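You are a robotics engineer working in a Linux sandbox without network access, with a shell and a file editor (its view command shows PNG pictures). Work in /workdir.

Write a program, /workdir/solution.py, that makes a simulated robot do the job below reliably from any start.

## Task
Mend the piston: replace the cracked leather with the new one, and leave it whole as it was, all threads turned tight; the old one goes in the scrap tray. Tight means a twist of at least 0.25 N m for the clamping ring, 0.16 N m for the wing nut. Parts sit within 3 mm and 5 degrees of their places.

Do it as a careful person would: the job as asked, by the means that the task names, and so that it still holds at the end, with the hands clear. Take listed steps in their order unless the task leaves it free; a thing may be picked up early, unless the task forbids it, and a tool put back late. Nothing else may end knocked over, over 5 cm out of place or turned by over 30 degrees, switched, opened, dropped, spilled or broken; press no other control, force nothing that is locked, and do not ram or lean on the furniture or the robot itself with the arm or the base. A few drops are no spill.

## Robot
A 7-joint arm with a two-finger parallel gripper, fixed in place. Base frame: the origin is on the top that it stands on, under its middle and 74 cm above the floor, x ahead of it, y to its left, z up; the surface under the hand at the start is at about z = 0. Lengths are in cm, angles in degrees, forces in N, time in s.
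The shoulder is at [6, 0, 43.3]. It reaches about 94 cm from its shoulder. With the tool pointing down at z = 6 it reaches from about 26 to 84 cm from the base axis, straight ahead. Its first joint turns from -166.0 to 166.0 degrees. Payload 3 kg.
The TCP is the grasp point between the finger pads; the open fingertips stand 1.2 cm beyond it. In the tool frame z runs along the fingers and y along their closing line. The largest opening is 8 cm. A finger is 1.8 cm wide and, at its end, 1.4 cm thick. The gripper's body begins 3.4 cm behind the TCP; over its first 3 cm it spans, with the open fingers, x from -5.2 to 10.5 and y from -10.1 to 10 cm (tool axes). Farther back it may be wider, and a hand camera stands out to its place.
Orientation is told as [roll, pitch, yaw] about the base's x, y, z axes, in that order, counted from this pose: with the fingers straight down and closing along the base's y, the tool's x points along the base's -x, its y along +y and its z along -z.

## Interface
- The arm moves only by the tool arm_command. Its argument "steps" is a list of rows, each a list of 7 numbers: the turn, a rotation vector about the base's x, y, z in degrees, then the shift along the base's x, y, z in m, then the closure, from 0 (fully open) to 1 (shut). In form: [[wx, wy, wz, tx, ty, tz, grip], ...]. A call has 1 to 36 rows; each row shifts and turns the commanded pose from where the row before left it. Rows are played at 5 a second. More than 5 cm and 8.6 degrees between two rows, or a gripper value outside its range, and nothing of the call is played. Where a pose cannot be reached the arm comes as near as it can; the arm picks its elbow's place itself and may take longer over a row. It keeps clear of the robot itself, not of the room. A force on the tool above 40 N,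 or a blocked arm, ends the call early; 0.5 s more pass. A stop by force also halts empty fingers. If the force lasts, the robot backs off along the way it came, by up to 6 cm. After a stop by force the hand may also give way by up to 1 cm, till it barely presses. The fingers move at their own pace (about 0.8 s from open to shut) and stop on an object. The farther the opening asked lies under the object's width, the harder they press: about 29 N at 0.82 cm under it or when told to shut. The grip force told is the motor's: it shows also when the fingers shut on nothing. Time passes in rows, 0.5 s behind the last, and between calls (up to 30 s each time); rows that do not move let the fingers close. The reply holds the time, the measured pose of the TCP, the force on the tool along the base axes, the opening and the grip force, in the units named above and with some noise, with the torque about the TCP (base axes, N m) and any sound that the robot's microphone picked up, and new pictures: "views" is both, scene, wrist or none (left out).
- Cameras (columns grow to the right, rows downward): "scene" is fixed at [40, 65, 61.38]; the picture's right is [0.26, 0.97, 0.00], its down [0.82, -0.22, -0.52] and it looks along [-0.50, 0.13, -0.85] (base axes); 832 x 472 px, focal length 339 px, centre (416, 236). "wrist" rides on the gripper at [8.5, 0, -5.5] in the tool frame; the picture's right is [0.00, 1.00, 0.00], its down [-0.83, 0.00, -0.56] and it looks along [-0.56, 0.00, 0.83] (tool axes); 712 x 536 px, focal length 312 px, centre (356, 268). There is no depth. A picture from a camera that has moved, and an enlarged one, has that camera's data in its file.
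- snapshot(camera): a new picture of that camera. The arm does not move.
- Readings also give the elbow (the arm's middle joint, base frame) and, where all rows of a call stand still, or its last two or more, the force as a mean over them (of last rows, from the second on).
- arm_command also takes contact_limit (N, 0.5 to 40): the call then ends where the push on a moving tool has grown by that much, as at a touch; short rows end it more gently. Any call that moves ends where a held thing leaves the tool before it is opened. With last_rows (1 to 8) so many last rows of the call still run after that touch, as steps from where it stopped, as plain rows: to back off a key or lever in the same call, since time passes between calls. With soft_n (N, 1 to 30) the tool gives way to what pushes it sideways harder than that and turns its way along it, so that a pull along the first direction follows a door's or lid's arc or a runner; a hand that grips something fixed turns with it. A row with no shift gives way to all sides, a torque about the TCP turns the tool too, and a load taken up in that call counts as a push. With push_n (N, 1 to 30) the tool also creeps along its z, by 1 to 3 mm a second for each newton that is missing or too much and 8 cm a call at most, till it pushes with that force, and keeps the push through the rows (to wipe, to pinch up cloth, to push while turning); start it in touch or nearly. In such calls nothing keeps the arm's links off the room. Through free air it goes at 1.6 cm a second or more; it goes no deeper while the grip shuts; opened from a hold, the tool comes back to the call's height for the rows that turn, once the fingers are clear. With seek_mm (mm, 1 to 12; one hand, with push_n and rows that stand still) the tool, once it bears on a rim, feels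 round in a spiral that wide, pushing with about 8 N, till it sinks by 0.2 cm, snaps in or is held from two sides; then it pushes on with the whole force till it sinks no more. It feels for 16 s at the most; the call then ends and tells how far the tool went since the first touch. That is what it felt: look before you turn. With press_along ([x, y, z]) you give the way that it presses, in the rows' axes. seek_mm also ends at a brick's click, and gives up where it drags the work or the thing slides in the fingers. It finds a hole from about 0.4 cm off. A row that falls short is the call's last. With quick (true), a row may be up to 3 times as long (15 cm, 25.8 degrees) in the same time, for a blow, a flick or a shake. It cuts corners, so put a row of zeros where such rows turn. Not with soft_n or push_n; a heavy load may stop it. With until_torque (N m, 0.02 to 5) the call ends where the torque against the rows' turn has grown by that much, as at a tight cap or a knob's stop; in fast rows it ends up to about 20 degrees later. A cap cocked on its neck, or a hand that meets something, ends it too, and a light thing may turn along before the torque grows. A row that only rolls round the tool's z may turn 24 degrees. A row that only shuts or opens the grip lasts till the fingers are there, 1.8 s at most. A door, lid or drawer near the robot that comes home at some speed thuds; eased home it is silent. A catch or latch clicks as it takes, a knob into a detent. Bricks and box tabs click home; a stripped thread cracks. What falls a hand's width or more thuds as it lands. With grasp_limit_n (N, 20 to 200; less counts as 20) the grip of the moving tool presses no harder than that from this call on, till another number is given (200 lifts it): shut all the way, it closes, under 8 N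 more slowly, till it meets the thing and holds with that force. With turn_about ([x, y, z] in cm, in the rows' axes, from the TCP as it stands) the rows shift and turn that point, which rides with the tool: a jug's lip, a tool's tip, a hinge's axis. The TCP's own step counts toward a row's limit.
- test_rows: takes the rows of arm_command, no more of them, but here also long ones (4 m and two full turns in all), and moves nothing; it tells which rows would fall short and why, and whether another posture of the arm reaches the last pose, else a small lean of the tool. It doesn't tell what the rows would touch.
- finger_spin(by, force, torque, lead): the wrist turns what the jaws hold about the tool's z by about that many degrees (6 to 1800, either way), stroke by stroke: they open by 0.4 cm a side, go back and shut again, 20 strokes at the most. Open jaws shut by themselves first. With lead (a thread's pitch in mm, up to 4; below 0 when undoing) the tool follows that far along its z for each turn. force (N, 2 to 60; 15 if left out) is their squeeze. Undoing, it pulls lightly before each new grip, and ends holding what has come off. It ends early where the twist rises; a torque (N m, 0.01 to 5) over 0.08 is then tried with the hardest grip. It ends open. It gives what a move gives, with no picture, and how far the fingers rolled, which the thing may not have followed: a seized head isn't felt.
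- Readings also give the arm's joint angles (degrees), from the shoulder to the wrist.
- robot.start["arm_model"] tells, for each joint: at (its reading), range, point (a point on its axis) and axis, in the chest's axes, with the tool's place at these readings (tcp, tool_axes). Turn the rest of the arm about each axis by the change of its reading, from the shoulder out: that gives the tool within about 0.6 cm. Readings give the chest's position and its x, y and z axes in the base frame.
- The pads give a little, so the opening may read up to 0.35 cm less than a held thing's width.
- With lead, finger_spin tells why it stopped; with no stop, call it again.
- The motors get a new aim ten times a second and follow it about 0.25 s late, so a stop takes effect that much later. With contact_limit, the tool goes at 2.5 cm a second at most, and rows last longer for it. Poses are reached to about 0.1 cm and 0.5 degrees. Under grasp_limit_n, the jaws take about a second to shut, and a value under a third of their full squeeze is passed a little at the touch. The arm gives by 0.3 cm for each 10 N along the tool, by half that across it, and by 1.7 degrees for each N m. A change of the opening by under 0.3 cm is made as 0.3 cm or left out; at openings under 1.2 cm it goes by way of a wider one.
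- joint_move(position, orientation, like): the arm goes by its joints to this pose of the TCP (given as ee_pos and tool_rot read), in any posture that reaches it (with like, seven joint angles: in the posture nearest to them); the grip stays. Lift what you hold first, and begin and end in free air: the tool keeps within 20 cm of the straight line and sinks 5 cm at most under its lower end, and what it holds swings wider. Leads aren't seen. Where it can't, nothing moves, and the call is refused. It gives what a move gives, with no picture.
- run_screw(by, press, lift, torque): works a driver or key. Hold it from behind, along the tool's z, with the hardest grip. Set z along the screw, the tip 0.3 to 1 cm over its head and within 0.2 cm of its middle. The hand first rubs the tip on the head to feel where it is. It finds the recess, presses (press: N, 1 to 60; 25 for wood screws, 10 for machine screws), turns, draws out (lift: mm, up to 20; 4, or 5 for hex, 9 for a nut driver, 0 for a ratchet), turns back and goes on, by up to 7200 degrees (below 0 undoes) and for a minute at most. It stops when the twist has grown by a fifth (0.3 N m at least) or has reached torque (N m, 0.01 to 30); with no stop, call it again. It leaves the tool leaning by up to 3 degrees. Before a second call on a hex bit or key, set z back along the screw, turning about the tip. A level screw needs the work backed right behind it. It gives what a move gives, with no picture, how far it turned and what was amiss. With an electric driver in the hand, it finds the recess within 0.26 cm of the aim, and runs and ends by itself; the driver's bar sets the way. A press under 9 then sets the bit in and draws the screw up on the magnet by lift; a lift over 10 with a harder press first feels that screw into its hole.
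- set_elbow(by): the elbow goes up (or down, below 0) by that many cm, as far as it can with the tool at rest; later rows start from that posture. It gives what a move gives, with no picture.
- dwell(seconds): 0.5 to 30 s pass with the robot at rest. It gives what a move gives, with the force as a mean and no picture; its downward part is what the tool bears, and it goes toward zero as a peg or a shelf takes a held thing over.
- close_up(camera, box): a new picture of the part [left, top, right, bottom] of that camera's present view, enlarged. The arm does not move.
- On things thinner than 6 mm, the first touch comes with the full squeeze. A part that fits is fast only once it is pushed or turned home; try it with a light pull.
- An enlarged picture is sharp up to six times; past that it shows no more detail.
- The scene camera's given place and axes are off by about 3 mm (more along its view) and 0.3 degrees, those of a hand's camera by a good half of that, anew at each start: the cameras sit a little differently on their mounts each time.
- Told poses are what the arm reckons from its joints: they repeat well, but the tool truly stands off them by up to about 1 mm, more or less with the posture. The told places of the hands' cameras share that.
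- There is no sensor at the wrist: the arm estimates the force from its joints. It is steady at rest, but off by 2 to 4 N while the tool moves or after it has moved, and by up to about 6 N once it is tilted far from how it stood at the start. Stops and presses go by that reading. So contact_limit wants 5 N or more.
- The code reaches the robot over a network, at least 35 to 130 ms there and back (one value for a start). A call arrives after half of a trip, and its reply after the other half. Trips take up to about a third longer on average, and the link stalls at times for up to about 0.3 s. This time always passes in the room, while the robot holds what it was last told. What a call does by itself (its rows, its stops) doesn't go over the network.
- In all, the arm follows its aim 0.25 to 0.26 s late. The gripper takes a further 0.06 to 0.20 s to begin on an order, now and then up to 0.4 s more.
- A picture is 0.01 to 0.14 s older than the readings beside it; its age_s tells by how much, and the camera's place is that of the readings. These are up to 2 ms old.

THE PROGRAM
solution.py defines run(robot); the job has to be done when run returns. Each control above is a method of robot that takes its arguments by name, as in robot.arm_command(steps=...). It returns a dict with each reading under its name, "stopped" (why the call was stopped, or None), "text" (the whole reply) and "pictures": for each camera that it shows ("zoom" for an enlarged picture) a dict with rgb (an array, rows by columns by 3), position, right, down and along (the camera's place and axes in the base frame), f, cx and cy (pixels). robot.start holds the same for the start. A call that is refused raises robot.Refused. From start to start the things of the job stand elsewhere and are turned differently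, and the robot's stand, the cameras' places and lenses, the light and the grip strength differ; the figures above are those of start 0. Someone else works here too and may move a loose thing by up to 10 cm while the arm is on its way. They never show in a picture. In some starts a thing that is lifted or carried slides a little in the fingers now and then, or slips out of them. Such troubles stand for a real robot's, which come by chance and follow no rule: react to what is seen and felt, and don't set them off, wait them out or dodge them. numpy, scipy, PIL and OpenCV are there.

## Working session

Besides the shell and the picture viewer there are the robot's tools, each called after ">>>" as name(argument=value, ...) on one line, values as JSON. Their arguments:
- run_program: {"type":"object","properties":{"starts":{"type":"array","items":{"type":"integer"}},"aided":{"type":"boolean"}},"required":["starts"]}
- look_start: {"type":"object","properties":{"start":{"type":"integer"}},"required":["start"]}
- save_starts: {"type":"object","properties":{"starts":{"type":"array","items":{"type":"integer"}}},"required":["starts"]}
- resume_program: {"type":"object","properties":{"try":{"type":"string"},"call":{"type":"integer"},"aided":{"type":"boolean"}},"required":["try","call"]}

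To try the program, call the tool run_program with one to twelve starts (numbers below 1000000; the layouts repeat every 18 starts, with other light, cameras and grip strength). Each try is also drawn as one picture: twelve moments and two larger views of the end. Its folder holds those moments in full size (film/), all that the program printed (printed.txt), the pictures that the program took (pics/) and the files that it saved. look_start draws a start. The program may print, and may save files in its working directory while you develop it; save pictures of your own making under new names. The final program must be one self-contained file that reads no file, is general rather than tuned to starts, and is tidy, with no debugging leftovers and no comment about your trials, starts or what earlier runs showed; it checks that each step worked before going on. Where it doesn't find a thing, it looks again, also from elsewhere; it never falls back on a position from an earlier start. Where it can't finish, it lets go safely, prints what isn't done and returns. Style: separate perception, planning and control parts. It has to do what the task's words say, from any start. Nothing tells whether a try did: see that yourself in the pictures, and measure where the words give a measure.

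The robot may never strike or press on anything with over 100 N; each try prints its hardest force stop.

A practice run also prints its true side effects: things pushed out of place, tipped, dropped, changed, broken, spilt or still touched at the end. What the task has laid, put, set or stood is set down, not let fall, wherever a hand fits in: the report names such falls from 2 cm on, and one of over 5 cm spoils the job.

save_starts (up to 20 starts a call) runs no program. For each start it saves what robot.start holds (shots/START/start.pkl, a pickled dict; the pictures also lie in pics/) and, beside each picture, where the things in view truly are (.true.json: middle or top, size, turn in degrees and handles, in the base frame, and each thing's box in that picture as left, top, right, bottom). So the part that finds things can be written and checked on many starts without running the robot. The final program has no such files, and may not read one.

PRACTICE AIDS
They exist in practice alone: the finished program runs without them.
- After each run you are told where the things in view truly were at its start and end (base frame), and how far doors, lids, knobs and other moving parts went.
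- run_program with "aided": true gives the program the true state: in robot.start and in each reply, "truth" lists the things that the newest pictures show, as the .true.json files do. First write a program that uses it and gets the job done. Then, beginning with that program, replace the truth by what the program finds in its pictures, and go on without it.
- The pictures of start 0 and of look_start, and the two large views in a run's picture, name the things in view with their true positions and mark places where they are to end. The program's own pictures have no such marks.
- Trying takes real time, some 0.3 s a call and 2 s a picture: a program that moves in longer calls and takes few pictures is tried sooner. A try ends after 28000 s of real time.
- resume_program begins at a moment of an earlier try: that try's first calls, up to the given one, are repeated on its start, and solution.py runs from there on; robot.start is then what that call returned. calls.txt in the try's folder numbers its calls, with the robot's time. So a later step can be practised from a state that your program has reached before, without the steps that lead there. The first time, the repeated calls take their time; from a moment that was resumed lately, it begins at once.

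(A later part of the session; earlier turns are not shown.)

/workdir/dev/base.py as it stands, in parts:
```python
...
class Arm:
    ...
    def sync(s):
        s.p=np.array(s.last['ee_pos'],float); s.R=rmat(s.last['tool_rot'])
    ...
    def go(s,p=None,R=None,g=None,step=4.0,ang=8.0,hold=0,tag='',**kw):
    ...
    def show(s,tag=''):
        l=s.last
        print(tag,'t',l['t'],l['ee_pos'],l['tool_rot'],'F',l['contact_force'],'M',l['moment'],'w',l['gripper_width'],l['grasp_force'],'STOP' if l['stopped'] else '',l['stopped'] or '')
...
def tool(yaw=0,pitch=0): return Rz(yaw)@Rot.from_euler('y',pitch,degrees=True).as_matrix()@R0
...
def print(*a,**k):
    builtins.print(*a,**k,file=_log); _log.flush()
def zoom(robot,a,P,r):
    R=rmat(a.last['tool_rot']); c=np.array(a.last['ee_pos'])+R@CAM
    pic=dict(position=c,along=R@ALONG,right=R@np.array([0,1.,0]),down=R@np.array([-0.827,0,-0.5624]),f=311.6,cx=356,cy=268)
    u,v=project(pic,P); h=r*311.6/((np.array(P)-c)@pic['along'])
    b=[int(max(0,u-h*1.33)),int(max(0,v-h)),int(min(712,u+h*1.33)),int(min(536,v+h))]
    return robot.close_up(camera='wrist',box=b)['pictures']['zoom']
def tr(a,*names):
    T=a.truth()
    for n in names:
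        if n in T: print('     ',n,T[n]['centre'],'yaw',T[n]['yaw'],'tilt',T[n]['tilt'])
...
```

```bash
cd /workdir; grep "^S\|^open\|^\[" runs/013_start5/log.txt | cut -c1-150
```

```text
S 0.6 part 0.0 7.8 Mz -0.06 0.105 Mxy [-0.16, -0.26] Fz -0.5 w 4.93  
S 0.6 part 0.0 7.8 Mz 0.27 0.075 Mxy [-0.1, -0.12] Fz 0.2 w 4.93  
S 2.2 part 2.0 7.8 Mz -0.1 -0.015 Mxy [0.08, -0.1] Fz -0.9 w 4.93  
S 4.1 part 3.0 7.8 Mz -0.16 -0.14 Mxy [0.19, -0.12] Fz -2.3 w 4.93  
S 6.2 part 6.0 7.8 Mz -0.06 0.025 Mxy [0.1, 0.09] Fz -1.6 w 4.93  
S 8.4 part 8.0 7.8 Mz 0.05 0.065 Mxy [0.11, -0.27] Fz -1.2 w 4.93  
S 10.5 part 10.0 7.8 Mz 0.03 0.05 Mxy [-0.02, -0.15] Fz -1.2 w 4.93  
S 14.5 part 14.0 7.8 Mz 0.0 -0.005 Mxy [0.1, 0.04] Fz -1.4 w 4.93  
S 18.3 part 18.0 7.8 Mz -0.04 0.03 Mxy [0.1, 0.0] Fz -1.4 w 4.93  
S 22.4 part 22.0 7.8 Mz -0.05 -0.01 Mxy [0.18, -0.11] Fz -1.3 w 4.93  
S 18.7 part 18.0 7.8 Mz -0.07 -0.16 Mxy [-0.04, -0.06] Fz -1.2 w 4.93  
S 14.5 part 14.0 7.8 Mz -0.04 -0.045 Mxy [0.09, 0.04] Fz -0.3 w 4.93  
S 10.5 part 10.0 7.8 Mz 0.08 0.04 Mxy [0.16, 0.08] Fz -0.2 w 4.93  
S 8.8 part 8.0 7.8 Mz 0.05 0.025 Mxy [0.03, -0.21] Fz -0.6 w 4.93  
S 6.6 part 6.0 7.8 Mz 0.08 0.035 Mxy [0.07, -0.31] Fz -1.3 w 4.93  
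S 4.8 part 4.0 7.8 Mz 0.08 0.065 Mxy [0.14, -0.29] Fz -0.9 w 4.93  
S 2.9 part 2.0 7.8 Mz 0.41 0.305 Mxy [0.06, -0.17] Fz -0.9 w 4.93  
S 1.3 part 1.0 7.8 Mz 0.39 0.33 Mxy [0.21, -0.17] Fz -0.8 w 4.93  
S -0.8 part -1.0 7.8 Mz 0.37 0.26 Mxy [0.15, -0.18] Fz -0.7 w 4.93  
S -2.6 part -3.0 7.8 Mz 0.5 0.415 Mxy [0.15, -0.17] Fz -0.9 w 4.93  
S -4.8 part -3.0 7.8 Mz 0.41 0.27 Mxy [0.03, -0.04] Fz -0.6 w 4.93  
S -7.0 part -3.0 7.8 Mz 0.26 0.3 Mxy [0.12, -0.15] Fz 0.4 w 4.93  
S -9.2 part -3.0 7.8 Mz 0.28 0.23 Mxy [0.01, -0.12] Fz 0.0 w 4.91  
S -11.3 part -4.0 7.8 Mz 0.34 0.285 Mxy [0.09, -0.13] Fz -0.4 w 4.9  
S -13.8 part -4.0 7.8 Mz 0.1 -0.055 Mxy [0.08, -0.13] Fz -0.1 w 4.86  
S -15.8 part -4.0 7.8 Mz -0.19 -0.225 Mxy [0.08, -0.19] Fz 0.0 w 4.82  
S -17.6 part -4.0 7.8 Mz 0.06 -0.115 Mxy [0.01, -0.16] Fz -0.2 w 4.78  
S -16.6 part -2.0 7.8 Mz -0.37 -0.245 Mxy [-0.02, -0.1] Fz -0.5 w 4.78  
S -14.2 part 0.0 7.8 Mz -0.23 -0.195 Mxy [0.0, -0.08] Fz -0.5 w 4.78  
S -12.4 part 2.0 7.8 Mz -0.22 -0.19 Mxy [0.15, 0.03] Fz -0.3 w 4.78  
S -10.2 part 4.0 7.8 Mz -0.23 -0.065 Mxy [0.07, -0.26] Fz -0.7 w 4.78  
S -8.2 part 6.0 7.8 Mz -0.18 -0.08 Mxy [0.34, -0.11] Fz -1.7 w 4.78  
S -6.2 part 8.0 7.8 Mz -0.12 -0.1 Mxy [0.23, -0.25] Fz -1.6 w 4.78  
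S -4.0 part 10.0 7.8 Mz -0.01 0.07 Mxy [-0.01, -0.2] Fz -1.3 w 4.78  
S -1.6 part 13.0 7.8 Mz 0.02 -0.05 Mxy [0.02, -0.1] Fz -0.9 w 4.78  
S 0.0 part 14.0 7.8 Mz -0.03 0.03 Mxy [-0.05, -0.19] Fz -1.9 w 4.78  
S 2.3 part 17.0 7.8 Mz 0.03 0.05 Mxy [0.22, -0.01] Fz -0.5 w 4.78  
open t 319.0 [52.05, 23.01, 9.35] [-0.1, 40.0, 2.3] F [-2.9, 0.2, -1.0] M [0.09, -0.13, 0.01] w 6.78 0.0  
[ 0.077 -0.14   0.003]
```

```bash
cd /workdir; cat > dev/e12.py <<'EOF'
def run(robot):
    a=Arm(robot); a.g=0.1
    P=np.array([52,23,0.])
    a.go([*a.p[:2],19]); a.go(P+[0,0,19],tool(0))
    for h in (0,0,2,5,10): a.go(hold=h,tag='hold')
    robot.dwell(seconds=3); a.go(tag='dw')
    for d in ([.02,0,0],[.02,0,0],[.02,0,0],[.05,0,0],[-.05,0,0],[-.02,0,0],[-.02,0,0],[0,.02,0],[0,.02,0],[0,.05,0],[0,-.05,0],[0,-.02,0],[0,-.02,0],[0,0,-.05],[0,0,-.05],[0,0,.05]):
        a.go(a.p+d,hold=1,tag='cmd %s'%np.round(a.p+d,2))
    for k in range(5):
        a.go(a.p+[0,0,-0.8],step=0.2,tag='down %s'%np.round(a.p,2))
    for k in range(3):
        a.go(a.p+[0,0,3]); a.go(a.p-[0,0,3],hold=2,tag='again')
EOF
cat dev/base.py dev/e12.py > solution.py
```

```text
(no output)
```

>>> resume_program(try="005_start5", call=124, aided=true)

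```text
start 5: the program ran to its end; ended at 247 s after 36 calls; force stops 0; side effects: none; picture: runs/014_start5/film.png
truly, at the start (base frame, cm): new leather middle [66.3, 19.7, 0.9], turned -71.0 degrees; valve rubber middle [52.0, 23.0, 9.4], turned 0.0 degrees; valve weight middle [52.0, 23.0, 10.4], turned 0.0 degrees; clamping ring middle [52.0, 23.0, 7.8], turned 0.0 degrees; wing nut middle [52.0, 23.0, 13.0], turned 0.0 degrees; cracked leather middle [52.0, 23.0, 6.9], turned 0.0 degrees; pist scrap top [86.0, 20.5, 0.4], turned 1.0 degrees; leaflet middle [37.6, 45.7, 13.3], turned -8.0 degrees; parts rest middle [25.0, 20.0, 1.1], turned 0.0 degrees
truly, at the end (base frame, cm): new leather middle [66.3, 19.7, 0.9], turned -71.0 degrees; valve rubber middle [56.0, 5.0, 0.3], turned 0.0 degrees; valve weight middle [48.1, 5.0, 0.8], turned 0.0 degrees; clamping ring middle [52.0, 23.0, 7.8], turned 0.0 degrees; wing nut middle [40.0, 4.9, 1.2], turned -179.0 degrees; cracked leather middle [52.0, 23.0, 6.9], turned 0.0 degrees; pist scrap top [86.0, 20.5, 0.4], turned 1.0 degrees; leaflet middle [37.6, 45.7, 13.3], turned -8.0 degrees; parts rest middle [25.0, 20.0, 1.1], turned 0.0 degrees; scrap tray middle [86.0, 20.5, 1.3], turned 1.0 degrees
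```

```bash
cd /workdir; cut -c1-130 runs/014_start5/log.txt | sed 's/ M .*//'
```

```text
 t 205.3 [51.96, 22.94, 18.93] [-0.1, -0.1, -0.2] F [-0.5, -1.4, 0.1]
 t 206.1 [51.93, 23.05, 18.94] [-0.1, -0.1, 0.3] F [0.2, -1.3, 0.4]
hold t 206.9 [51.93, 23.05, 18.93] [-0.1, -0.1, 0.3] F [0.2, -1.3, 0.5]
hold t 207.7 [51.93, 23.05, 18.93] [-0.1, -0.1, 0.3] F [0.2, -1.3, 0.3]
hold t 208.8 [51.93, 23.05, 18.93] [-0.1, -0.1, 0.3] F [0.2, -1.4, 0.5]
hold t 210.6 [51.93, 23.05, 18.93] [-0.1, -0.1, 0.3] F [0.1, -1.4, 0.4]
hold t 213.4 [51.93, 23.05, 18.93] [-0.1, -0.1, 0.3] F [0.2, -1.4, 0.4]
dw t 217.7 [51.93, 23.05, 18.93] [-0.1, -0.1, 0.3] F [0.3, -1.4, 0.4]
cmd [52.02 23.   19.  ] t 218.7 [51.93, 23.05, 18.93] [-0.1, -0.1, 0.3] F [0.2, -1.4, 0.3]
cmd [52.04 23.   19.  ] t 219.6 [51.93, 23.05, 18.93] [-0.1, -0.1, 0.3] F [0.2, -1.3, 0.4]
cmd [52.06 23.   19.  ] t 220.6 [52.0, 23.05, 18.94] [-0.1, -0.1, 0.3] F [-1.0, -0.5, 1.3]
cmd [52.11 23.   19.  ] t 221.6 [52.0, 23.05, 18.94] [-0.1, -0.1, 0.3] F [-1.0, -0.5, 1.3]
cmd [52.06 23.   19.  ] t 222.6 [52.0, 23.05, 18.94] [-0.1, -0.1, 0.3] F [-1.1, -0.4, 1.4]
cmd [52.04 23.   19.  ] t 223.5 [52.0, 23.05, 18.94] [-0.1, -0.1, 0.3] F [-1.0, -0.4, 1.4]
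cmd [52.02 23.   19.  ] t 224.5 [52.0, 23.05, 18.94] [-0.1, -0.1, 0.3] F [-1.0, -0.5, 1.4]
cmd [52.02 23.02 19.  ] t 225.5 [52.0, 23.05, 18.94] [-0.1, -0.1, 0.3] F [-1.0, -0.5, 1.4]
cmd [52.02 23.04 19.  ] t 226.4 [52.0, 23.05, 18.94] [-0.1, -0.1, 0.3] F [-0.9, -0.5, 1.4]
cmd [52.02 23.09 19.  ] t 227.4 [51.97, 23.13, 18.94] [-0.1, -0.1, 0.3] F [-0.5, 0.0, 0.2]
cmd [52.02 23.04 19.  ] t 228.4 [51.97, 23.13, 18.94] [-0.1, -0.1, 0.3] F [-0.4, 0.0, 0.1]
cmd [52.02 23.02 19.  ] t 229.3 [52.02, 23.05, 18.93] [-0.1, -0.1, 0.3] F [-0.9, 0.0, 0.0]
cmd [52.02 23.   19.  ] t 230.3 [52.02, 23.05, 18.93] [-0.1, -0.1, 0.3] F [-0.9, 0.0, 0.0]
cmd [52.02 23.   18.95] t 231.3 [52.02, 23.05, 18.93] [-0.1, -0.1, 0.3] F [-0.9, 0.0, 0.0]
cmd [52.02 23.   18.9 ] t 232.3 [51.93, 22.99, 18.82] [-0.1, -0.1, 0.3] F [-0.8, -0.5, 1.2]
cmd [52.02 23.   18.95] t 233.2 [51.93, 23.01, 18.92] [-0.1, -0.1, 0.3] F [0.1, -0.8, 0.6]
down [52.02 23.   18.95] t 234.8 [51.99, 23.0, 18.13] [-0.1, -0.1, 0.3] F [-0.7, 0.6, -0.2]
down [52.02 23.   18.15] t 236.4 [51.99, 23.06, 17.26] [-0.1, -0.1, 0.3] F [-0.9, -0.5, 0.6]
down [52.02 23.   17.35] t 237.9 [51.93, 23.05, 16.46] [-0.1, -0.1, 0.3] F [-1.3, -0.9, -0.3]
down [52.02 23.   16.55] t 239.5 [51.99, 23.02, 15.69] [-0.1, -0.1, 0.3] F [-0.3, -0.2, -0.2]
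down [52.02 23.   15.75] t 241.1 [51.95, 23.03, 14.9] [-0.1, -0.1, 0.3] F [-1.0, -0.8, 1.2]
 t 241.8 [51.89, 23.01, 17.91] [-0.1, -0.1, 0.3] F [0.3, 0.0, -0.3]
again t 243.0 [51.98, 23.02, 14.88] [-0.1, -0.1, 0.3] F [0.4, -0.6, 0.5]
 t 243.8 [51.92, 23.05, 17.9] [0.0, -0.2, 0.3] F [0.0, -1.0, -0.9]
again t 245.0 [51.9, 22.97, 14.86] [-0.1, -0.1, 0.3] F [-0.1, -0.5, 0.6]
 t 245.7 [51.93, 22.99, 17.88] [-0.1, -0.1, 0.4] F [0.6, -0.2, -0.2]
again t 246.9 [51.92, 22.99, 14.94] [-0.1, -0.1, 0.3] F [-0.8, -0.2, 0.3]
```

```bash
cd /workdir; cat > dev/e13.py <<'EOF'
def run(robot):
    a=Arm(robot); a.g=0.1
    P=np.array([52,23,0.])
    a.go([*a.p[:2],19]); a.go(R=tool(-20)); a.go(R=tool(0))
    for name,xy,gz,seat in (('valve rubber',(56,5),1.33,9.2),('valve weight',(48.1,5),1.5,9.7),('wing nut',(40,4.9),1.4,12.65)):
        a.go([*xy,19],g=0.05); a.go([*xy,9],hold=1); zoom(robot,a,[*xy,0.5],4); a.go([*xy,gz+1]); a.go([*xy,gz],hold=1); a.go(g=1,hold=2,grasp_limit_n=50,tag='grip')
        a.go([*xy,16]); a.go(P+[0,0,16],hold=1); tr(a,name); zoom(robot,a,a.p-[0,0,1.5],3.5)
        top=13.4+gz
        for dx,dy in ((0.12,0),(0,-0.12),(0,0.2),(-0.2,0),(0.3,0)):
            a.go(P+[dx,dy,top+0.5],hold=1,tag='above')
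            r=a.go(P+[dx,dy,seat+gz-0.4],step=0.2,contact_limit=5,tag=f'DOWN {name} {dx} {dy}'); tr(a,name)
            if (dx,dy)==(0.3,0):
                r=robot.arm_command(steps=[[0,0,0,0,0,0,1]]*5,push_n=6,seek_mm=4); a.last=r; a.sync(); a.show('SEEK'); print(r['text'].split('\n')[-2:]); tr(a,name)
            a.go([*a.p[:2],top+0.5],contact_limit=10,tag='up')
        a.go(P+[0,0,top+0.5],hold=1,tag='above')
        r=a.go(P+[0,0,seat+gz-0.4],step=0.2,contact_limit=5,tag=f'DOWN {name}'); tr(a,name)
        if name!='wing nut':
            a.go(g=0.05,hold=1); a.go([*a.p[:2],19]); tr(a,name)
    zoom(robot,a,a.p-[0,0,1.5],3.5)
EOF
cat dev/base.py dev/e13.py > solution.py
```

```text
(no output)
```

>>> resume_program(try="010_start5", call=506, aided=true)

```text
start 5: the program ran to its end; ended at 935 s after 89 calls; force stops 3, the hardest at 40 N; side effects: pist nut is still touched; picture: runs/015_start5/film.png
truly, at the start (base frame, cm): new leather middle [66.3, 19.7, 0.9], turned -71.0 degrees; valve rubber middle [52.0, 23.0, 9.4], turned 0.0 degrees; valve weight middle [52.0, 23.0, 10.4], turned 0.0 degrees; clamping ring middle [52.0, 23.0, 7.8], turned 0.0 degrees; wing nut middle [52.0, 23.0, 13.0], turned 0.0 degrees; cracked leather middle [52.0, 23.0, 6.9], turned 0.0 degrees; pist scrap top [86.0, 20.5, 0.4], turned 1.0 degrees; leaflet middle [37.6, 45.7, 13.3], turned -8.0 degrees; parts rest middle [25.0, 20.0, 1.1], turned 0.0 degrees
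truly, at the end (base frame, cm): new leather middle [52.0, 23.0, 6.8], turned -21.0 degrees; valve rubber middle [52.0, 23.0, 9.4], turned 0.0 degrees; valve weight middle [52.0, 23.0, 10.4], turned 0.0 degrees; clamping ring middle [52.0, 23.0, 7.8], turned 174.0 degrees; wing nut middle [52.0, 23.0, 13.9], turned -180.0 degrees; cracked leather middle [86.2, 20.2, 1.3], turned 0.0 degrees; pist scrap top [86.1, 20.3, 0.4], turned 1.0 degrees; leaflet middle [37.6, 45.7, 13.3], turned -8.0 degrees; parts rest middle [25.0, 20.0, 1.1], turned 0.0 degrees; scrap tray middle [86.1, 20.3, 1.3], turned 1.0 degrees; pump barrel middle [82.0, 56.0, 11.0], turned 0.0 degrees
```

```bash
cd /workdir; grep -v "^ t\|^above\|^up" runs/015_start5/log.txt | sed 's/ M \[[^]]*\]//; s/stopped in row.*//' | awk '{ if ($0 ~ /^ /) printf " | %s", $0; else printf "\n%s", $0}' | sed 's/  */ /g' | cut -c1-260; tail -1 runs/015_start5/calls.txt
```

```text
grip t 799.0 [56.02, 5.04, 1.33] [0.0, 0.1, -0.1] F [0.3, -1.1, 0.7] w 5.22 35.1 | valve rubber [51.9, 23.0, 15.0] yaw 0.0 tilt 0
DOWN valve rubber 0.12 0 t 806.4 [52.15, 23.01, 13.06] [0.1, 0.3, -0.1] F [-0.1, -1.2, 1.3] w 5.22 35.4 STOP | valve rubber [52.1, 23.0, 12.0] yaw 0.0 tilt 0
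DOWN valve rubber 0 -0.12 t 812.2 [52.02, 22.91, 13.0] [0.2, 0.2, -0.1] F [0.6, 0.2, -0.3] w 5.22 34.5 STOP | valve rubber [52.0, 22.9, 11.9] yaw 0.0 tilt 0
DOWN valve rubber 0 0.2 t 816.4 [51.98, 23.18, 14.45] [0.2, 0.2, -0.1] F [0.1, -1.7, -0.1] w 5.22 34.8 STOP | valve rubber [51.9, 23.2, 13.4] yaw 0.0 tilt 0
DOWN valve rubber -0.2 0 t 821.4 [51.83, 22.97, 13.13] [0.1, 0.2, -0.1] F [0.2, -2.1, 1.0] w 5.22 35.0 STOP | valve rubber [51.8, 23.0, 12.1] yaw 0.0 tilt 0
DOWN valve rubber 0.3 0 t 825.4 [52.32, 23.0, 14.69] [0.1, 0.2, -0.1] F [0.9, -0.8, 1.0] w 5.22 34.7 STOP | valve rubber [52.3, 23.0, 13.6] yaw 0.0 tilt 0
SEEK t 829.6 [52.25, 22.98, 13.11] [0.2, 0.3, -0.1] F [-1.2, -0.4, 1.7] w 5.22 35.4 STOP 
['stops so far: 3, the hardest at 40 N', ' | valve rubber [52.2, 23.0, 12.1] yaw 0.0 tilt 0
DOWN valve rubber t 837.7 [52.02, 23.03, 10.52] [0.1, 0.2, -0.1] F [-1.4, -0.2, 1.1] w 5.22 35.5 STOP | valve rubber [52.0, 23.0, 9.5] yaw 0.0 tilt 0 | valve rubber [52.0, 23.0, 9.4] yaw 0.0 tilt 0
grip t 846.9 [48.13, 4.97, 1.47] [0.2, 0.2, 0.0] F [0.0, -0.8, 0.0] w 3.97 34.7 | valve weight [51.9, 23.0, 15.3] yaw 0.0 tilt 0
DOWN valve weight 0.12 0 t 856.5 [52.11, 23.0, 11.16] [0.2, 0.2, 0.0] F [-0.6, -0.6, 1.1] w 3.97 34.7 STOP | valve weight [52.0, 23.0, 10.4] yaw 0.0 tilt 0
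DOWN valve weight 0 -0.12 t 863.3 [52.04, 22.92, 13.1] [0.2, 0.2, 0.0] F [-0.9, -0.2, -0.4] w 3.97 35.2 STOP | valve weight [52.0, 22.9, 12.4] yaw 0.0 tilt 0
DOWN valve weight 0 0.2 t 870.4 [52.04, 23.08, 11.81] [0.2, 0.2, 0.0] F [0.7, -1.6, -1.1] w 3.97 35.0 STOP | valve weight [52.0, 23.0, 11.1] yaw 0.0 tilt 0
DOWN valve weight -0.2 0 t 875.4 [51.85, 23.0, 14.64] [0.2, 0.0, 0.0] F [0.9, -0.9, -1.0] w 3.97 34.6 STOP | valve weight [51.8, 23.0, 13.9] yaw 0.0 tilt 0
DOWN valve weight 0.3 0 t 880.7 [52.13, 22.97, 13.15] [0.2, 0.0, -0.1] F [-0.3, -0.8, -0.2] w 3.97 34.8 STOP | valve weight [52.1, 23.0, 12.4] yaw 0.0 tilt 0
SEEK t 887.4 [52.02, 22.96, 11.16] [0.1, 0.2, 0.0] F [0.1, -0.1, 1.9] w 3.97 34.9 STOP 
['stops so far: 3, the hardest at 40 N', ' | valve weight [51.9, 23.0, 10.4] yaw 0.0 tilt 0
DOWN valve weight t 896.1 [52.02, 23.07, 11.16] [0.1, 0.2, 0.0] F [-1.4, 0.1, 1.1] w 3.97 35.0 STOP | valve weight [52.0, 23.0, 10.4] yaw 0.0 tilt 0 | valve weight [52.0, 23.0, 10.4] yaw 0.0 tilt 0
grip t 905.5 [39.93, 4.84, 1.37] [0.1, 0.2, 0.0] F [0.2, -0.9, -0.1] w 1.94 35.2 | wing nut [52.1, 23.0, 15.8] yaw -180.0 tilt 0
DOWN wing nut 0.12 0 t 911.5 [52.12, 23.0, 14.77] [0.1, 0.2, 0.0] F [-0.6, -1.0, 0.8] w 1.94 34.9 STOP | wing nut [52.2, 23.0, 14.6] yaw -180.0 tilt 0
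DOWN wing nut 0 -0.12 t 915.5 [51.91, 22.99, 14.08] [0.2, 0.3, 0.0] F [-1.7, 1.6, 1.8] w 1.94 34.9 STOP | wing nut [52.0, 23.0, 13.9] yaw -180.0 tilt 0
DOWN wing nut 0 0.2 t 919.1 [52.13, 23.11, 14.77] [0.1, 0.2, 0.0] F [-1.3, 0.2, 1.0] w 1.94 35.1 STOP | wing nut [52.2, 23.1, 14.6] yaw -180.0 tilt 0
DOWN wing nut -0.2 0 t 922.4 [51.7, 22.97, 14.78] [0.1, 0.2, 0.0] F [0.2, -1.0, 0.6] w 1.94 35.0 STOP | wing nut [51.8, 23.0, 14.6] yaw -180.0 tilt 0
DOWN wing nut 0.3 0 t 925.7 [52.33, 23.03, 14.77] [0.1, 0.2, 0.0] F [-0.5, -0.8, 1.2] w 1.94 34.7 STOP | wing nut [52.4, 23.0, 14.6] yaw -180.0 tilt 0
SEEK t 930.6 [51.91, 23.0, 14.09] [0.1, 0.2, 0.0] F [0.2, -0.5, 0.5] w 1.94 35.1 STOP 
['stops so far: 3, the hardest at 40 N', ' | wing nut [52.0, 23.0, 13.9] yaw -180.0 tilt 0
DOWN wing nut t 934.8 [51.93, 22.99, 14.11] [0.1, 0.2, 0.1] F [-0.6, -0.5, 1.4] w 1.94 35.5 STOP | wing nut [52.0, 23.0, 13.9] yaw -180.0 tilt 0
595 934.9 s close_up
```

```bash
cd /workdir; cat > dev/aided.py <<'EOF'
import math, builtins
import numpy as np
from scipy.spatial.transform import Rotation as Rot
_log=open('log.txt','w')
def print(*a,**k):
    builtins.print(*a,**k,file=_log); _log.flush()
R0=np.diag([-1.,1,-1])
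def tool(h,t=0): return Rot.from_euler('ZY',[h,t],degrees=True).as_matrix()@R0
class Lost(Exception): pass
class Arm:
    def __init__(s,robot):
        s.r=robot; s.last=robot.start; s.p=s.pos; s.R=s.rot; s.h=0.; s.t=0.; s.g=0.; s.T={}; s.upd(); s.held=None
    pos=property(lambda s:np.array(s.last['ee_pos'],float))
    rot=property(lambda s:Rot.from_euler('xyz',s.last['tool_rot'],degrees=True).as_matrix()@R0)
    def upd(s):
        for t in s.last.get('truth',[]):
            o=s.T.get(t['name'])
            if o and 'centre' in t and t['name']!=getattr(s,'cur',None) and np.linalg.norm(np.array(o['centre'])-t['centre'])>0.5: print('!!MOVED',t['name'],o['centre'],t['centre'],t['tilt'],'t',s.last['t'],s.last['ee_pos'])
            s.T[t['name']]=t
    def call(s,rows,tag,**kw):
        s.last=s.r.arm_command(steps=rows,**kw); s.upd(); l=s.last
        x=''
        if s.held:
            t=s.T[s.held]; x=f"held {np.round(s.rot.T@(np.array(t['centre'])-s.pos),2)} tilt {t['tilt']}"
        print(tag,'t',l['t'],l['ee_pos'],l['tool_rot'],'F',l['contact_force'],'Mz',l['moment'][2],'w',l['gripper_width'],l['grasp_force'],x,(l['stopped'] or '')[:70],[x for x in l['text'].split('\n') if 'sound' in x or 'heard' in x] or '')
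        if s.held and l['stopped'] and 'left the tool' in l['stopped']:
            n=s.held; s.held=None; s.p=s.pos; s.R=s.rot
            s.last=s.r.dwell(seconds=3); s.r.snapshot(camera='wrist'); s.last=s.r.snapshot(camera='scene')|s.last; s.upd(); print('!!LOST',n,s.T[n]); raise Lost()
    def go(s,p=None,h=None,t=None,step=4.,rate=8.,hold=0,tag='go',free=True,**kw):
        p=s.p if p is None else np.array(p,float); h=s.h if h is None else h; t=s.t if t is None else t
        n=max(1,math.ceil(max(np.linalg.norm(p-s.p)/step,math.hypot(h-s.h,t-s.t)/rate)))
        rows=[];R=s.R; p0=s.p; h0=s.h
        for i in range(1,n+1):
            Rn=tool(s.h+(h-s.h)*i/n,s.t+(t-s.t)*i/n)
            rows.append([*Rot.from_matrix(Rn@R.T).as_rotvec(degrees=True),*((p-s.p)/n/100),s.g]); R=Rn
        rows=[[float(v) for v in r] for r in rows]+[[0,0,0,0,0,0,s.g]]*hold
        while rows:
            s.call(rows[:36],tag,**kw); rows=rows[36:]
            if s.last['stopped']: break
        if s.last['stopped']:
            s.p=s.pos; s.R=s.rot
            y=s.R[:,1]; a=math.degrees(math.atan2(-y[0],y[1])); mid=(h+h0)/2; s.h=a+360*round((mid-a)/360)
            if 'line' in s.last['stopped']:
                d=(p-p0)/np.linalg.norm(p-p0); s.p=p0+d*((s.pos-p0)@d); s.R=R; s.h=h
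        else:
            s.p=p; s.R=R; s.h=h; s.t=t
            if free: s.p=p+0.5*(s.pos-p)
        return s.last['stopped']
    def grip(s,w,**kw):
        s.g=float(np.clip(1-w/8,0,1)); s.call([[0,0,0,0,0,0,s.g]]*1,'grip',**kw)
def run(robot):
    a=Arm(robot)
    def c(n): return np.array(a.T[n]['centre'],float)
    a.go([48,15,max(a.p[2],36)]); a.last=robot.snapshot(camera='wrist')|a.last; 
    for cam in ('wrist','scene'):
        r=robot.snapshot(camera=cam)
        for t in r['truth']: a.T[t['name']]=t
    P=c('wing nut')*[1,1,0]; py=a.T['wing nut']['yaw']; bear=math.degrees(math.atan2(P[1],P[0]-6))
    Rp=Rot.from_euler('z',py,degrees=True).as_matrix()
    spots={n:P+Rp@[x,-19,0] for n,x in (('wing nut',-12),('valve weight',-4),('valve rubber',4),('clamping ring',12))}
    up=lambda z:np.array([0,0,z])
    def over(xy,z,h=None,t=None):
        a.go([*a.p[:2],max(a.p[2],z)]); a.go([*xy[:2],max(a.p[2],z)],h,t)
    def unscrew(n,z,pitch,rise):
        for k in range(16):
            a.grip(0,grasp_limit_n=50)
            a.go(a.p+up(pitch/2),h=a.h+180,rate=20,free=False,tag='turn')
            z0=a.pos[2]; a.go(a.p+up(0.3),hold=2,free=False,tag='pull')
            if a.pos[2]-z0>0.13: return
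            a.go(a.p-up(0.3),free=False); a.grip(6.8)
            a.go(P+up(z+rise*(k+1)),h=a.h-180,rate=20,tag='ret')
    def putdown(n,xy,gz,h=None,t=None):
        a.go(a.p+up(0.1),tag='lift')
        a.held=n
        a.go([*a.p[:2],13.9+gz],contact_limit=10,tag='lift'); a.go([*xy[:2],a.p[2]],h,t,tag='carry')
        a.go([*xy[:2],gz+1.2],tag='lower'); a.go([*xy[:2],gz-0.6],step=0.3,contact_limit=5,tag='set'); a.held=None
        a.grip(a.last['gripper_width']+0.8); a.go(a.p+up(8))
    def look(n):
        r=robot.snapshot(camera='wrist'); a.last={**a.last,'truth':r['truth']}; a.cur=None; a.upd(); a.cur=n
    def pick(n,gz,h,t=0,d=0):
        for i in range(3):
            q=c(n); over(q,17,h,t); a.grip(8); a.go([*q[:2],9]); look(n)
            if np.linalg.norm(c(n)-q)<0.3: break
        G=c(n)*[1,1,0]+up(gz)+d*Rot.from_euler('z',h,degrees=True).apply([1,0,0])
        a.go(G+up(2.5)); a.go(G,step=0.5,contact_limit=6); a.grip(0,grasp_limit_n=50); a.held=n
    def insert(n,gz,seat,h,t=0):
        a.go([*a.p[:2],14.2+gz],tag='lift'); a.go(P+up(14.2+gz),h,t,tag='carry')
        for i in range(2):
            e=(P-c(n))*[1,1,0]; a.go(a.p+e,tag='align',free=False)
        for i in range(5):
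            a.go([*a.p[:2],seat+gz-0.5],step=0.25,contact_limit=5,tag='down',free=False)
            if c(n)[2]-a.T[n]['size'][2]/2<seat+0.2: break
            a.call([[0,0,0,0,0,0,1]]*3,'seek',push_n=6,seek_mm=3,press_along=[0,0,-1]); a.p=a.pos; a.R=a.rot
        a.held=None
    def screw(n,z,pitch,zmin):
        for k in range(18):
            if k: a.grip(0,grasp_limit_n=50)
            st=a.go([*a.p[:2],max(zmin,a.p[2]-pitch/2-(0.1 if k==0 else 0))],h=a.h-180,rate=8,free=False,until_torque=0.4,tag='turn'); print('    ',a.T[n])
            if st and k>5: break
            a.grip(6.8); z-=pitch/2
            a.go(P+up(max(z,zmin+0.1)),h=py+180,rate=20,tag='ret')
        a.grip(6.8); a.go(a.p+up(8))
    try:
        a.cur='wing nut'; over(P,20,py); a.grip(6.8); a.go(P+up(15)); a.go(P+up(13.2)); unscrew('wing nut',13.2,0.15,0.075); putdown('wing nut',spots['wing nut'],1.4,py)
        a.cur='valve weight'; over(P,17,py); a.grip(7); a.go(P+up(12)); a.go(P+up(11.2)); a.grip(0,grasp_limit_n=50); putdown('valve weight',spots['valve weight'],1.5)
        a.cur='valve rubber'; over(P,17,py); a.grip(7.5); a.go(P+up(11.5)); a.go(P+up(10.5)); a.grip(0,grasp_limit_n=50); putdown('valve rubber',spots['valve rubber'],1.3)
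        a.cur='clamping ring'; over(P,17,py); a.grip(7); a.go(P+up(11.5)); a.go(P+up(10.25)); unscrew('clamping ring',10.25,0.2,0); putdown('clamping ring',spots['clamping ring'],3.1,py)
        a.cur='cracked leather'; over(P,19,py,40); a.grip(8); G=P+Rp@[0.3,0,7.8]; a.go(G+up(8)); a.go(G,contact_limit=6); a.grip(0,grasp_limit_n=50)
        a.held='cracked leather'; a.go(G+up(8.5),contact_limit=10,tag='lift')
        T=np.array(a.T['pist scrap']['top'])*[1,1,0]; S=P+Rp@[20,-19,0]
        a.go([*S[:2],16.3],py-90,tag='carry'); a.go(S+up(3)); a.go(S+up(1),step=0.3,contact_limit=5); a.held=None; a.grip(7); a.go(a.p+up(8))
        a.cur='new leather'; N=c('new leather'); b=math.degrees(math.atan2(N[1],N[0]-6))
        pick('new leather',1.8,b-90,40,0.3); insert('new leather',1.8,6.0,py,40); a.grip(7); a.go(a.p+up(10))
        a.cur='clamping ring'; pick('clamping ring',3.1,py,0); insert('clamping ring',3.1,7.2,py+180); screw('clamping ring',10.3,0.2,10.15)
        a.cur='valve rubber'; pick('valve rubber',1.33,py,0); insert('valve rubber',1.33,9.2,py); a.grip(7); a.go(a.p+up(8))
        a.cur='valve weight'; pick('valve weight',1.5,py,0); insert('valve weight',1.5,9.7,py); a.grip(7); a.go(a.p+up(8))
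        a.cur='wing nut'; pick('wing nut',1.4,py,0); insert('wing nut',1.4,12.7,py+180); screw('wing nut',14.1,0.15,13.1)
    except Lost: builtins.print('lost')
EOF
cp dev/aided.py solution.py
```

```text
(no output)
```

>>> run_program(starts=[1,2,4,8], aided=true)

```text
start 1: the program ran to its end; ended at 626 s after 339 calls; force stops 0; side effects: none; picture: runs/016_start1/film.png
truly, at the start (base frame, cm): new leather middle [70.6, 5.1, 0.9], turned -84.0 degrees; valve rubber middle [57.0, 13.0, 9.4], turned 0.0 degrees; valve weight middle [57.0, 13.0, 10.4], turned 0.0 degrees; clamping ring middle [57.0, 13.0, 7.8], turned 0.0 degrees; wing nut middle [57.0, 13.0, 13.0], turned 0.0 degrees; cracked leather middle [57.0, 13.0, 6.9], turned 0.0 degrees; pist scrap top [82.3, 13.6, 0.4], turned 104.0 degrees; leaflet middle [23.5, 42.8, 13.3], turned 0.0 degrees
truly, at the end (base frame, cm): new leather middle [57.0, 12.9, 6.9], turned 0.0 degrees; valve rubber middle [57.1, 13.0, 9.5], turned 0.0 degrees; valve weight middle [57.0, 13.0, 10.5], turned 0.0 degrees; clamping ring middle [57.0, 13.0, 7.8], turned -178.0 degrees; wing nut middle [57.0, 13.0, 13.0], turned 0.0 degrees; cracked leather middle [77.0, -5.7, 0.9], turned -90.0 degrees; pist scrap top [82.3, 13.6, 0.4], turned 104.0 degrees; scrap tray middle [82.3, 13.6, 1.3], turned 104.0 degrees; parts rest middle [30.0, 10.0, 1.1], turned 0.0 degrees

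start 2: the program ran to its end; ended at 814 s after 391 calls; force stops 6, the hardest at 57 N; side effects: none; picture: runs/016_start2/film.png
truly, at the start (base frame, cm): new leather middle [59.8, 31.0, 0.9], turned 36.0 degrees; valve rubber middle [42.0, 23.0, 9.4], turned 0.0 degrees; valve weight middle [42.0, 23.0, 10.4], turned 0.0 degrees; clamping ring middle [42.0, 23.0, 7.8], turned 0.0 degrees; wing nut middle [42.0, 23.0, 13.0], turned 0.0 degrees; cracked leather middle [42.0, 23.0, 6.9], turned 0.0 degrees; pist scrap top [69.3, 10.7, 0.4], turned 98.0 degrees; scrap tray middle [69.3, 10.7, 1.3], turned 98.0 degrees
truly, at the end (base frame, cm): new leather middle [42.1, 23.3, 10.0], turned 131.0 degrees; valve rubber middle [42.1, 23.0, 11.1], turned -164.0 degrees; valve weight middle [41.9, 23.0, 12.1], turned -2.0 degrees; clamping ring middle [42.0, 23.0, 7.8], turned 0.0 degrees; wing nut middle [42.0, 23.0, 14.1], turned -1.0 degrees; cracked leather middle [42.0, 22.9, 6.9], turned -9.0 degrees; pist scrap top [69.3, 10.7, 0.4], turned 98.0 degrees; parts rest middle [15.0, 20.0, 1.1], turned 0.0 degrees; leaflet middle [18.9, 48.3, 13.3], turned 10.0 degrees; scrap tray middle [69.3, 10.7, 1.3], turned 98.0 degrees

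start 4: the program ran to its end; ended at 622 s after 337 calls; force stops 0; side effects: none; picture: runs/016_start4/film.png
truly, at the start (base frame, cm): new leather middle [60.6, 22.4, 0.9], turned 67.0 degrees; valve rubber middle [52.0, 8.0, 9.4], turned 0.0 degrees; valve weight middle [52.0, 8.0, 10.4], turned 0.0 degrees; clamping ring middle [52.0, 8.0, 7.8], turned 0.0 degrees; wing nut middle [52.0, 8.0, 13.0], turned 0.0 degrees; cracked leather middle [52.0, 8.0, 6.9], turned 0.0 degrees; pist scrap top [78.5, 9.1, 0.4], turned 95.0 degrees; parts rest middle [25.0, 5.0, 1.1], turned 0.0 degrees
truly, at the end (base frame, cm): new leather middle [52.0, 8.0, 6.9], turned 134.0 degrees; valve rubber middle [52.0, 7.9, 9.5], turned 1.0 degrees; valve weight middle [51.9, 7.9, 10.5], turned 0.0 degrees; clamping ring middle [52.0, 8.0, 7.9], turned -52.0 degrees; wing nut middle [52.0, 8.0, 13.0], turned 2.0 degrees; cracked leather middle [72.1, -10.7, 0.9], turned -90.0 degrees; pist scrap top [78.5, 9.1, 0.4], turned 95.0 degrees; scrap tray middle [78.5, 9.1, 1.3], turned 95.0 degrees; parts rest middle [25.0, 5.0, 1.1], turned 0.0 degrees; leaflet middle [14.9, 30.6, 13.3], turned -5.0 degrees

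start 8: the program ran to its end; ended at 268 s after 172 calls; force stops 8, the hardest at 46 N; side effects: none; picture: runs/016_start8/film.png
truly, at the start (base frame, cm): new leather middle [62.9, 10.2, 0.9], turned 63.0 degrees; valve rubber middle [52.0, 8.0, 9.4], turned 0.0 degrees; valve weight middle [52.0, 8.0, 10.4], turned 0.0 degrees; clamping ring middle [52.0, 8.0, 7.8], turned 0.0 degrees; wing nut middle [52.0, 8.0, 13.0], turned 0.0 degrees; cracked leather middle [52.0, 8.0, 6.9], turned 0.0 degrees; pist scrap top [84.8, 13.7, 0.4], turned -48.0 degrees; parts rest middle [25.0, 5.0, 1.1], turned 0.0 degrees; leaflet middle [19.1, 28.7, 13.3], turned -6.0 degrees
truly, at the end (base frame, cm): new leather middle [62.9, 10.2, 0.9], turned 63.0 degrees; valve rubber middle [56.1, -10.9, 0.3], turned 0.0 degrees; valve weight middle [48.1, -10.9, 0.8], turned 0.0 degrees; clamping ring middle [52.0, 8.0, 7.9], turned -173.0 degrees; wing nut middle [40.0, -10.9, 1.2], turned 0.0 degrees; cracked leather middle [51.9, 8.0, 6.9], turned -22.0 degrees; pist scrap top [84.8, 13.7, 0.4], turned -48.0 degrees; parts rest middle [25.0, 5.0, 1.1], turned 0.0 degrees; scrap tray middle [84.8, 13.7, 1.3], turned -48.0 degrees; leaflet middle [19.1, 28.7, 13.3], turned -6.0 degrees; pump barrel middle [82.0, 41.0, 11.0], turned 0.0 degrees
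lost
```

```bash
cd /workdir; for s in 1 2 4 8; do echo == $s; grep -n "!!" runs/016_start$s/log.txt | cut -c1-200; done; echo; grep -n "force on the tool passed\|above 40\|blocked\|exceed" runs/016_start2/log.txt | head -3| cut -c1-200;  awk 'NR>=112 && NR<=140' runs/016_start2/log.txt | cut -c1-200 | sed 's/ Mz/ /'
```

```text
== 1
== 2
166:!!MOVED new leather [41.8, 22.9, 10.1] [41.7, 22.9, 17.4] 0 t 284.5 [41.94, 22.98, 17.26]
171:!!MOVED new leather [42.2, 22.9, 17.5] [42.2, 22.9, 10.1] 0 t 298.0 [41.97, 22.92, 9.96]
173:!!MOVED new leather [42.2, 22.9, 10.1] [41.7, 23.0, 10.4] 0 t 303.1 [41.95, 23.0, 10.22]
214:!!MOVED new leather [42.2, 23.0, 10.1] [41.7, 22.9, 10.1] 0 t 383.4 [41.99, 22.98, 10.45]
255:!!MOVED new leather [42.2, 23.0, 10.1] [41.7, 22.9, 10.1] 0 t 464.3 [41.95, 22.99, 10.48]
== 4
== 8
165:!!LOST clamping ring {'name': 'clamping ring', 'centre': [52.0, 8.0, 7.9], 'size': [5.0, 5.0, 2.8], 'yaw': -173.0, 'tilt': 0, 'foot_top_z': [6.5, 9.3]}

119:carry t 180.5 [42.15, 23.03, 10.69] [0.0, -0.8, 165.6] F [-4.9, 2.3, 1.9] Mz 0.02 w 1.19 31.4 held [-0.1   0.07  2.79] tilt 0 stopped in row 4: the force on the tool passed its limit at 46 N (the 
120:lower t 181.4 [42.2, 23.02, 10.67] [-0.1, -1.3, 166.7] F [-2.4, 2.6, 2.2] Mz -0.11 w 1.19 31.7 held [-0.13  0.07  2.77] tilt 0 stopped in row 2: the force on the tool passed its limit at 57 N (the
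131:carry t 200.8 [42.3, 22.88, 7.79] [0.9, 40.9, -5.0] F [-3.9, 2.1, -0.1] Mz -0.13 w 5.6 32.1 held [-0.36 -0.02  0.87] tilt 1 stopped in row 3: the force on the tool passed its limit at 44 N (the  
go t 171.2 [41.97, 22.99, 11.48] [-0.2, 0.2, -0.2] F [-2.3, 0.4, 2.4]  0.06 w 7.02 0.1   
go t 172.0 [41.99, 23.01, 10.27] [-0.2, 0.1, -0.2] F [-1.3, 0.2, 1.2]  0.03 w 7.02 0.0   
grip t 173.6 [41.99, 23.05, 10.28] [0.0, 0.1, 0.0] F [-2.1, 3.0, 1.4]  0.05 w 4.9 32.0   
turn t 176.0 [42.05, 23.04, 10.33] [-0.2, 0.2, -179.9] F [-3.0, 5.1, 1.0]  -0.02 w 4.76 28.1   
pull t 176.9 [42.07, 23.01, 10.68] [0.0, 0.3, 180.0] F [-2.3, 2.7, 0.1]  -0.02 w 1.77 0.0  stopped in row 3: the held thing left the tool; the commanded pose is  
lift t 178.4 [42.06, 23.05, 10.68] [0.0, 0.3, 179.8] F [-1.2, 3.3, -4.1]  0.12 w 1.19 31.9   
lift t 179.4 [42.06, 23.05, 10.68] [0.0, 0.3, 179.8] F [-1.7, 3.5, 0.6]  -0.15 w 1.19 32.1 held [-0.07  0.05  2.78] tilt 0 stopped in row 1: the force on the tool changed by as much as was aske 
carry t 180.5 [42.15, 23.03, 10.69] [0.0, -0.8, 165.6] F [-4.9, 2.3, 1.9]  0.02 w 1.19 31.4 held [-0.1   0.07  2.79] tilt 0 stopped in row 4: the force on the tool passed its limit at 46 N (the  
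lower t 181.4 [42.2, 23.02, 10.67] [-0.1, -1.3, 166.7] F [-2.4, 2.6, 2.2]  -0.11 w 1.19 31.7 held [-0.13  0.07  2.77] tilt 0 stopped in row 2: the force on the tool passed its limit at 57 N (the  
set t 182.4 [42.2, 23.02, 10.67] [-0.1, -1.0, 166.8] F [-2.0, 2.3, 3.0]  -0.07 w 1.19 31.7 held [-0.14  0.07  2.77] tilt 0 stopped in row 2: the force on the tool changed by as much as was aske 
grip t 184.6 [42.19, 23.01, 10.52] [0.1, -0.3, 166.8] F [-2.8, 0.8, 2.7]  -0.01 w 1.97 0.1   
go t 185.7 [42.21, 22.94, 18.52] [-0.1, -0.2, 166.7] F [-2.2, 1.3, 0.3]  -0.03 w 1.97 0.1   
go t 186.4 [42.18, 23.02, 18.97] [0.0, -0.2, 166.8] F [-2.2, 0.6, 0.7]  -0.07 w 1.97 0.0   
go t 191.4 [42.02, 23.04, 18.97] [-0.1, 40.0, -0.1] F [-2.9, 1.5, 0.3]  -0.01 w 1.97 0.0   
grip t 192.7 [42.02, 23.03, 18.97] [-0.1, 40.0, 0.0] F [-2.9, 1.5, 0.4]  0.0 w 8.0 0.1   
go t 193.5 [42.27, 22.99, 15.78] [-0.1, 40.2, 0.0] F [-1.7, 1.6, 2.6]  -0.03 w 8.0 0.0   
go t 197.2 [42.27, 22.99, 7.74] [-0.1, 40.1, 0.0] F [-2.8, -0.4, 0.6]  -0.18 w 8.0 0.0   
grip t 198.8 [42.28, 22.98, 7.74] [-0.1, 40.1, 0.0] F [-2.7, -0.6, 0.7]  -0.17 w 5.6 31.7   
lift t 199.9 [42.2, 22.98, 7.81] [0.0, 40.1, 0.0] F [-1.6, -0.6, -0.2]  -0.16 w 5.6 32.2 held [-0.43 -0.08  0.82] tilt 0 stopped in row 1: the force on the tool changed by as much as was aske 
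carry t 200.8 [42.3, 22.88, 7.79] [0.9, 40.9, -5.0] F [-3.9, 2.1, -0.1]  -0.13 w 5.6 32.1 held [-0.36 -0.02  0.87] tilt 1 stopped in row 3: the force on the tool passed its limit at 44 N (the  
go t 201.7 [42.77, 22.85, 7.66] [1.8, 41.4, -4.1] F [-4.1, 1.5, 0.3]  -0.13 w 5.63 32.1 held [ 0.08 -0.04  1.08] tilt 1 stopped in row 2: the force on the tool passed its limit at 47 N (the  
go t 202.8 [42.79, 22.88, 7.63] [0.7, 40.5, -4.8] F [-2.9, 2.4, 1.4]  -0.04 w 5.63 31.6 held [ 0.13 -0.06  1.07] tilt 0 stopped in row 3: the force on the tool changed by as much as was aske 
grip t 203.7 [42.68, 22.85, 7.63] [0.1, 40.2, -5.2] F [-2.6, 1.8, 1.4]  -0.05 w 7.02 0.0   
go t 204.7 [42.74, 22.83, 15.65] [0.1, 40.1, -5.2] F [-3.5, 2.1, 1.4]  -0.04 w 7.02 0.0   
go t 205.4 [42.73, 22.84, 17.04] [0.1, 40.2, -5.2] F [-4.1, 1.6, 0.4]  -0.05 w 7.02 0.0   
go t 207.3 [59.82, 30.95, 16.96] [-0.6, 39.9, -60.1] F [-3.2, 0.4, -1.1]  -0.15 w 7.02 0.2   
grip t 208.3 [59.78, 30.96, 17.08] [0.2, 39.8, -59.7] F [-3.0, 0.8, -1.1]  -0.16 w 8.0 0.0   
go t 209.2 [59.84, 31.06, 9.01] [0.1, 39.9, -59.7] F [-2.3, -0.1, 2.2]  -0.06 w 8.0 0.0   
go t 210.2 [59.96, 30.77, 4.36] [0.2, 39.9, -59.6] F [-1.3, 0.3, 1.4]  -0.08 w 8.0 0.2   
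```

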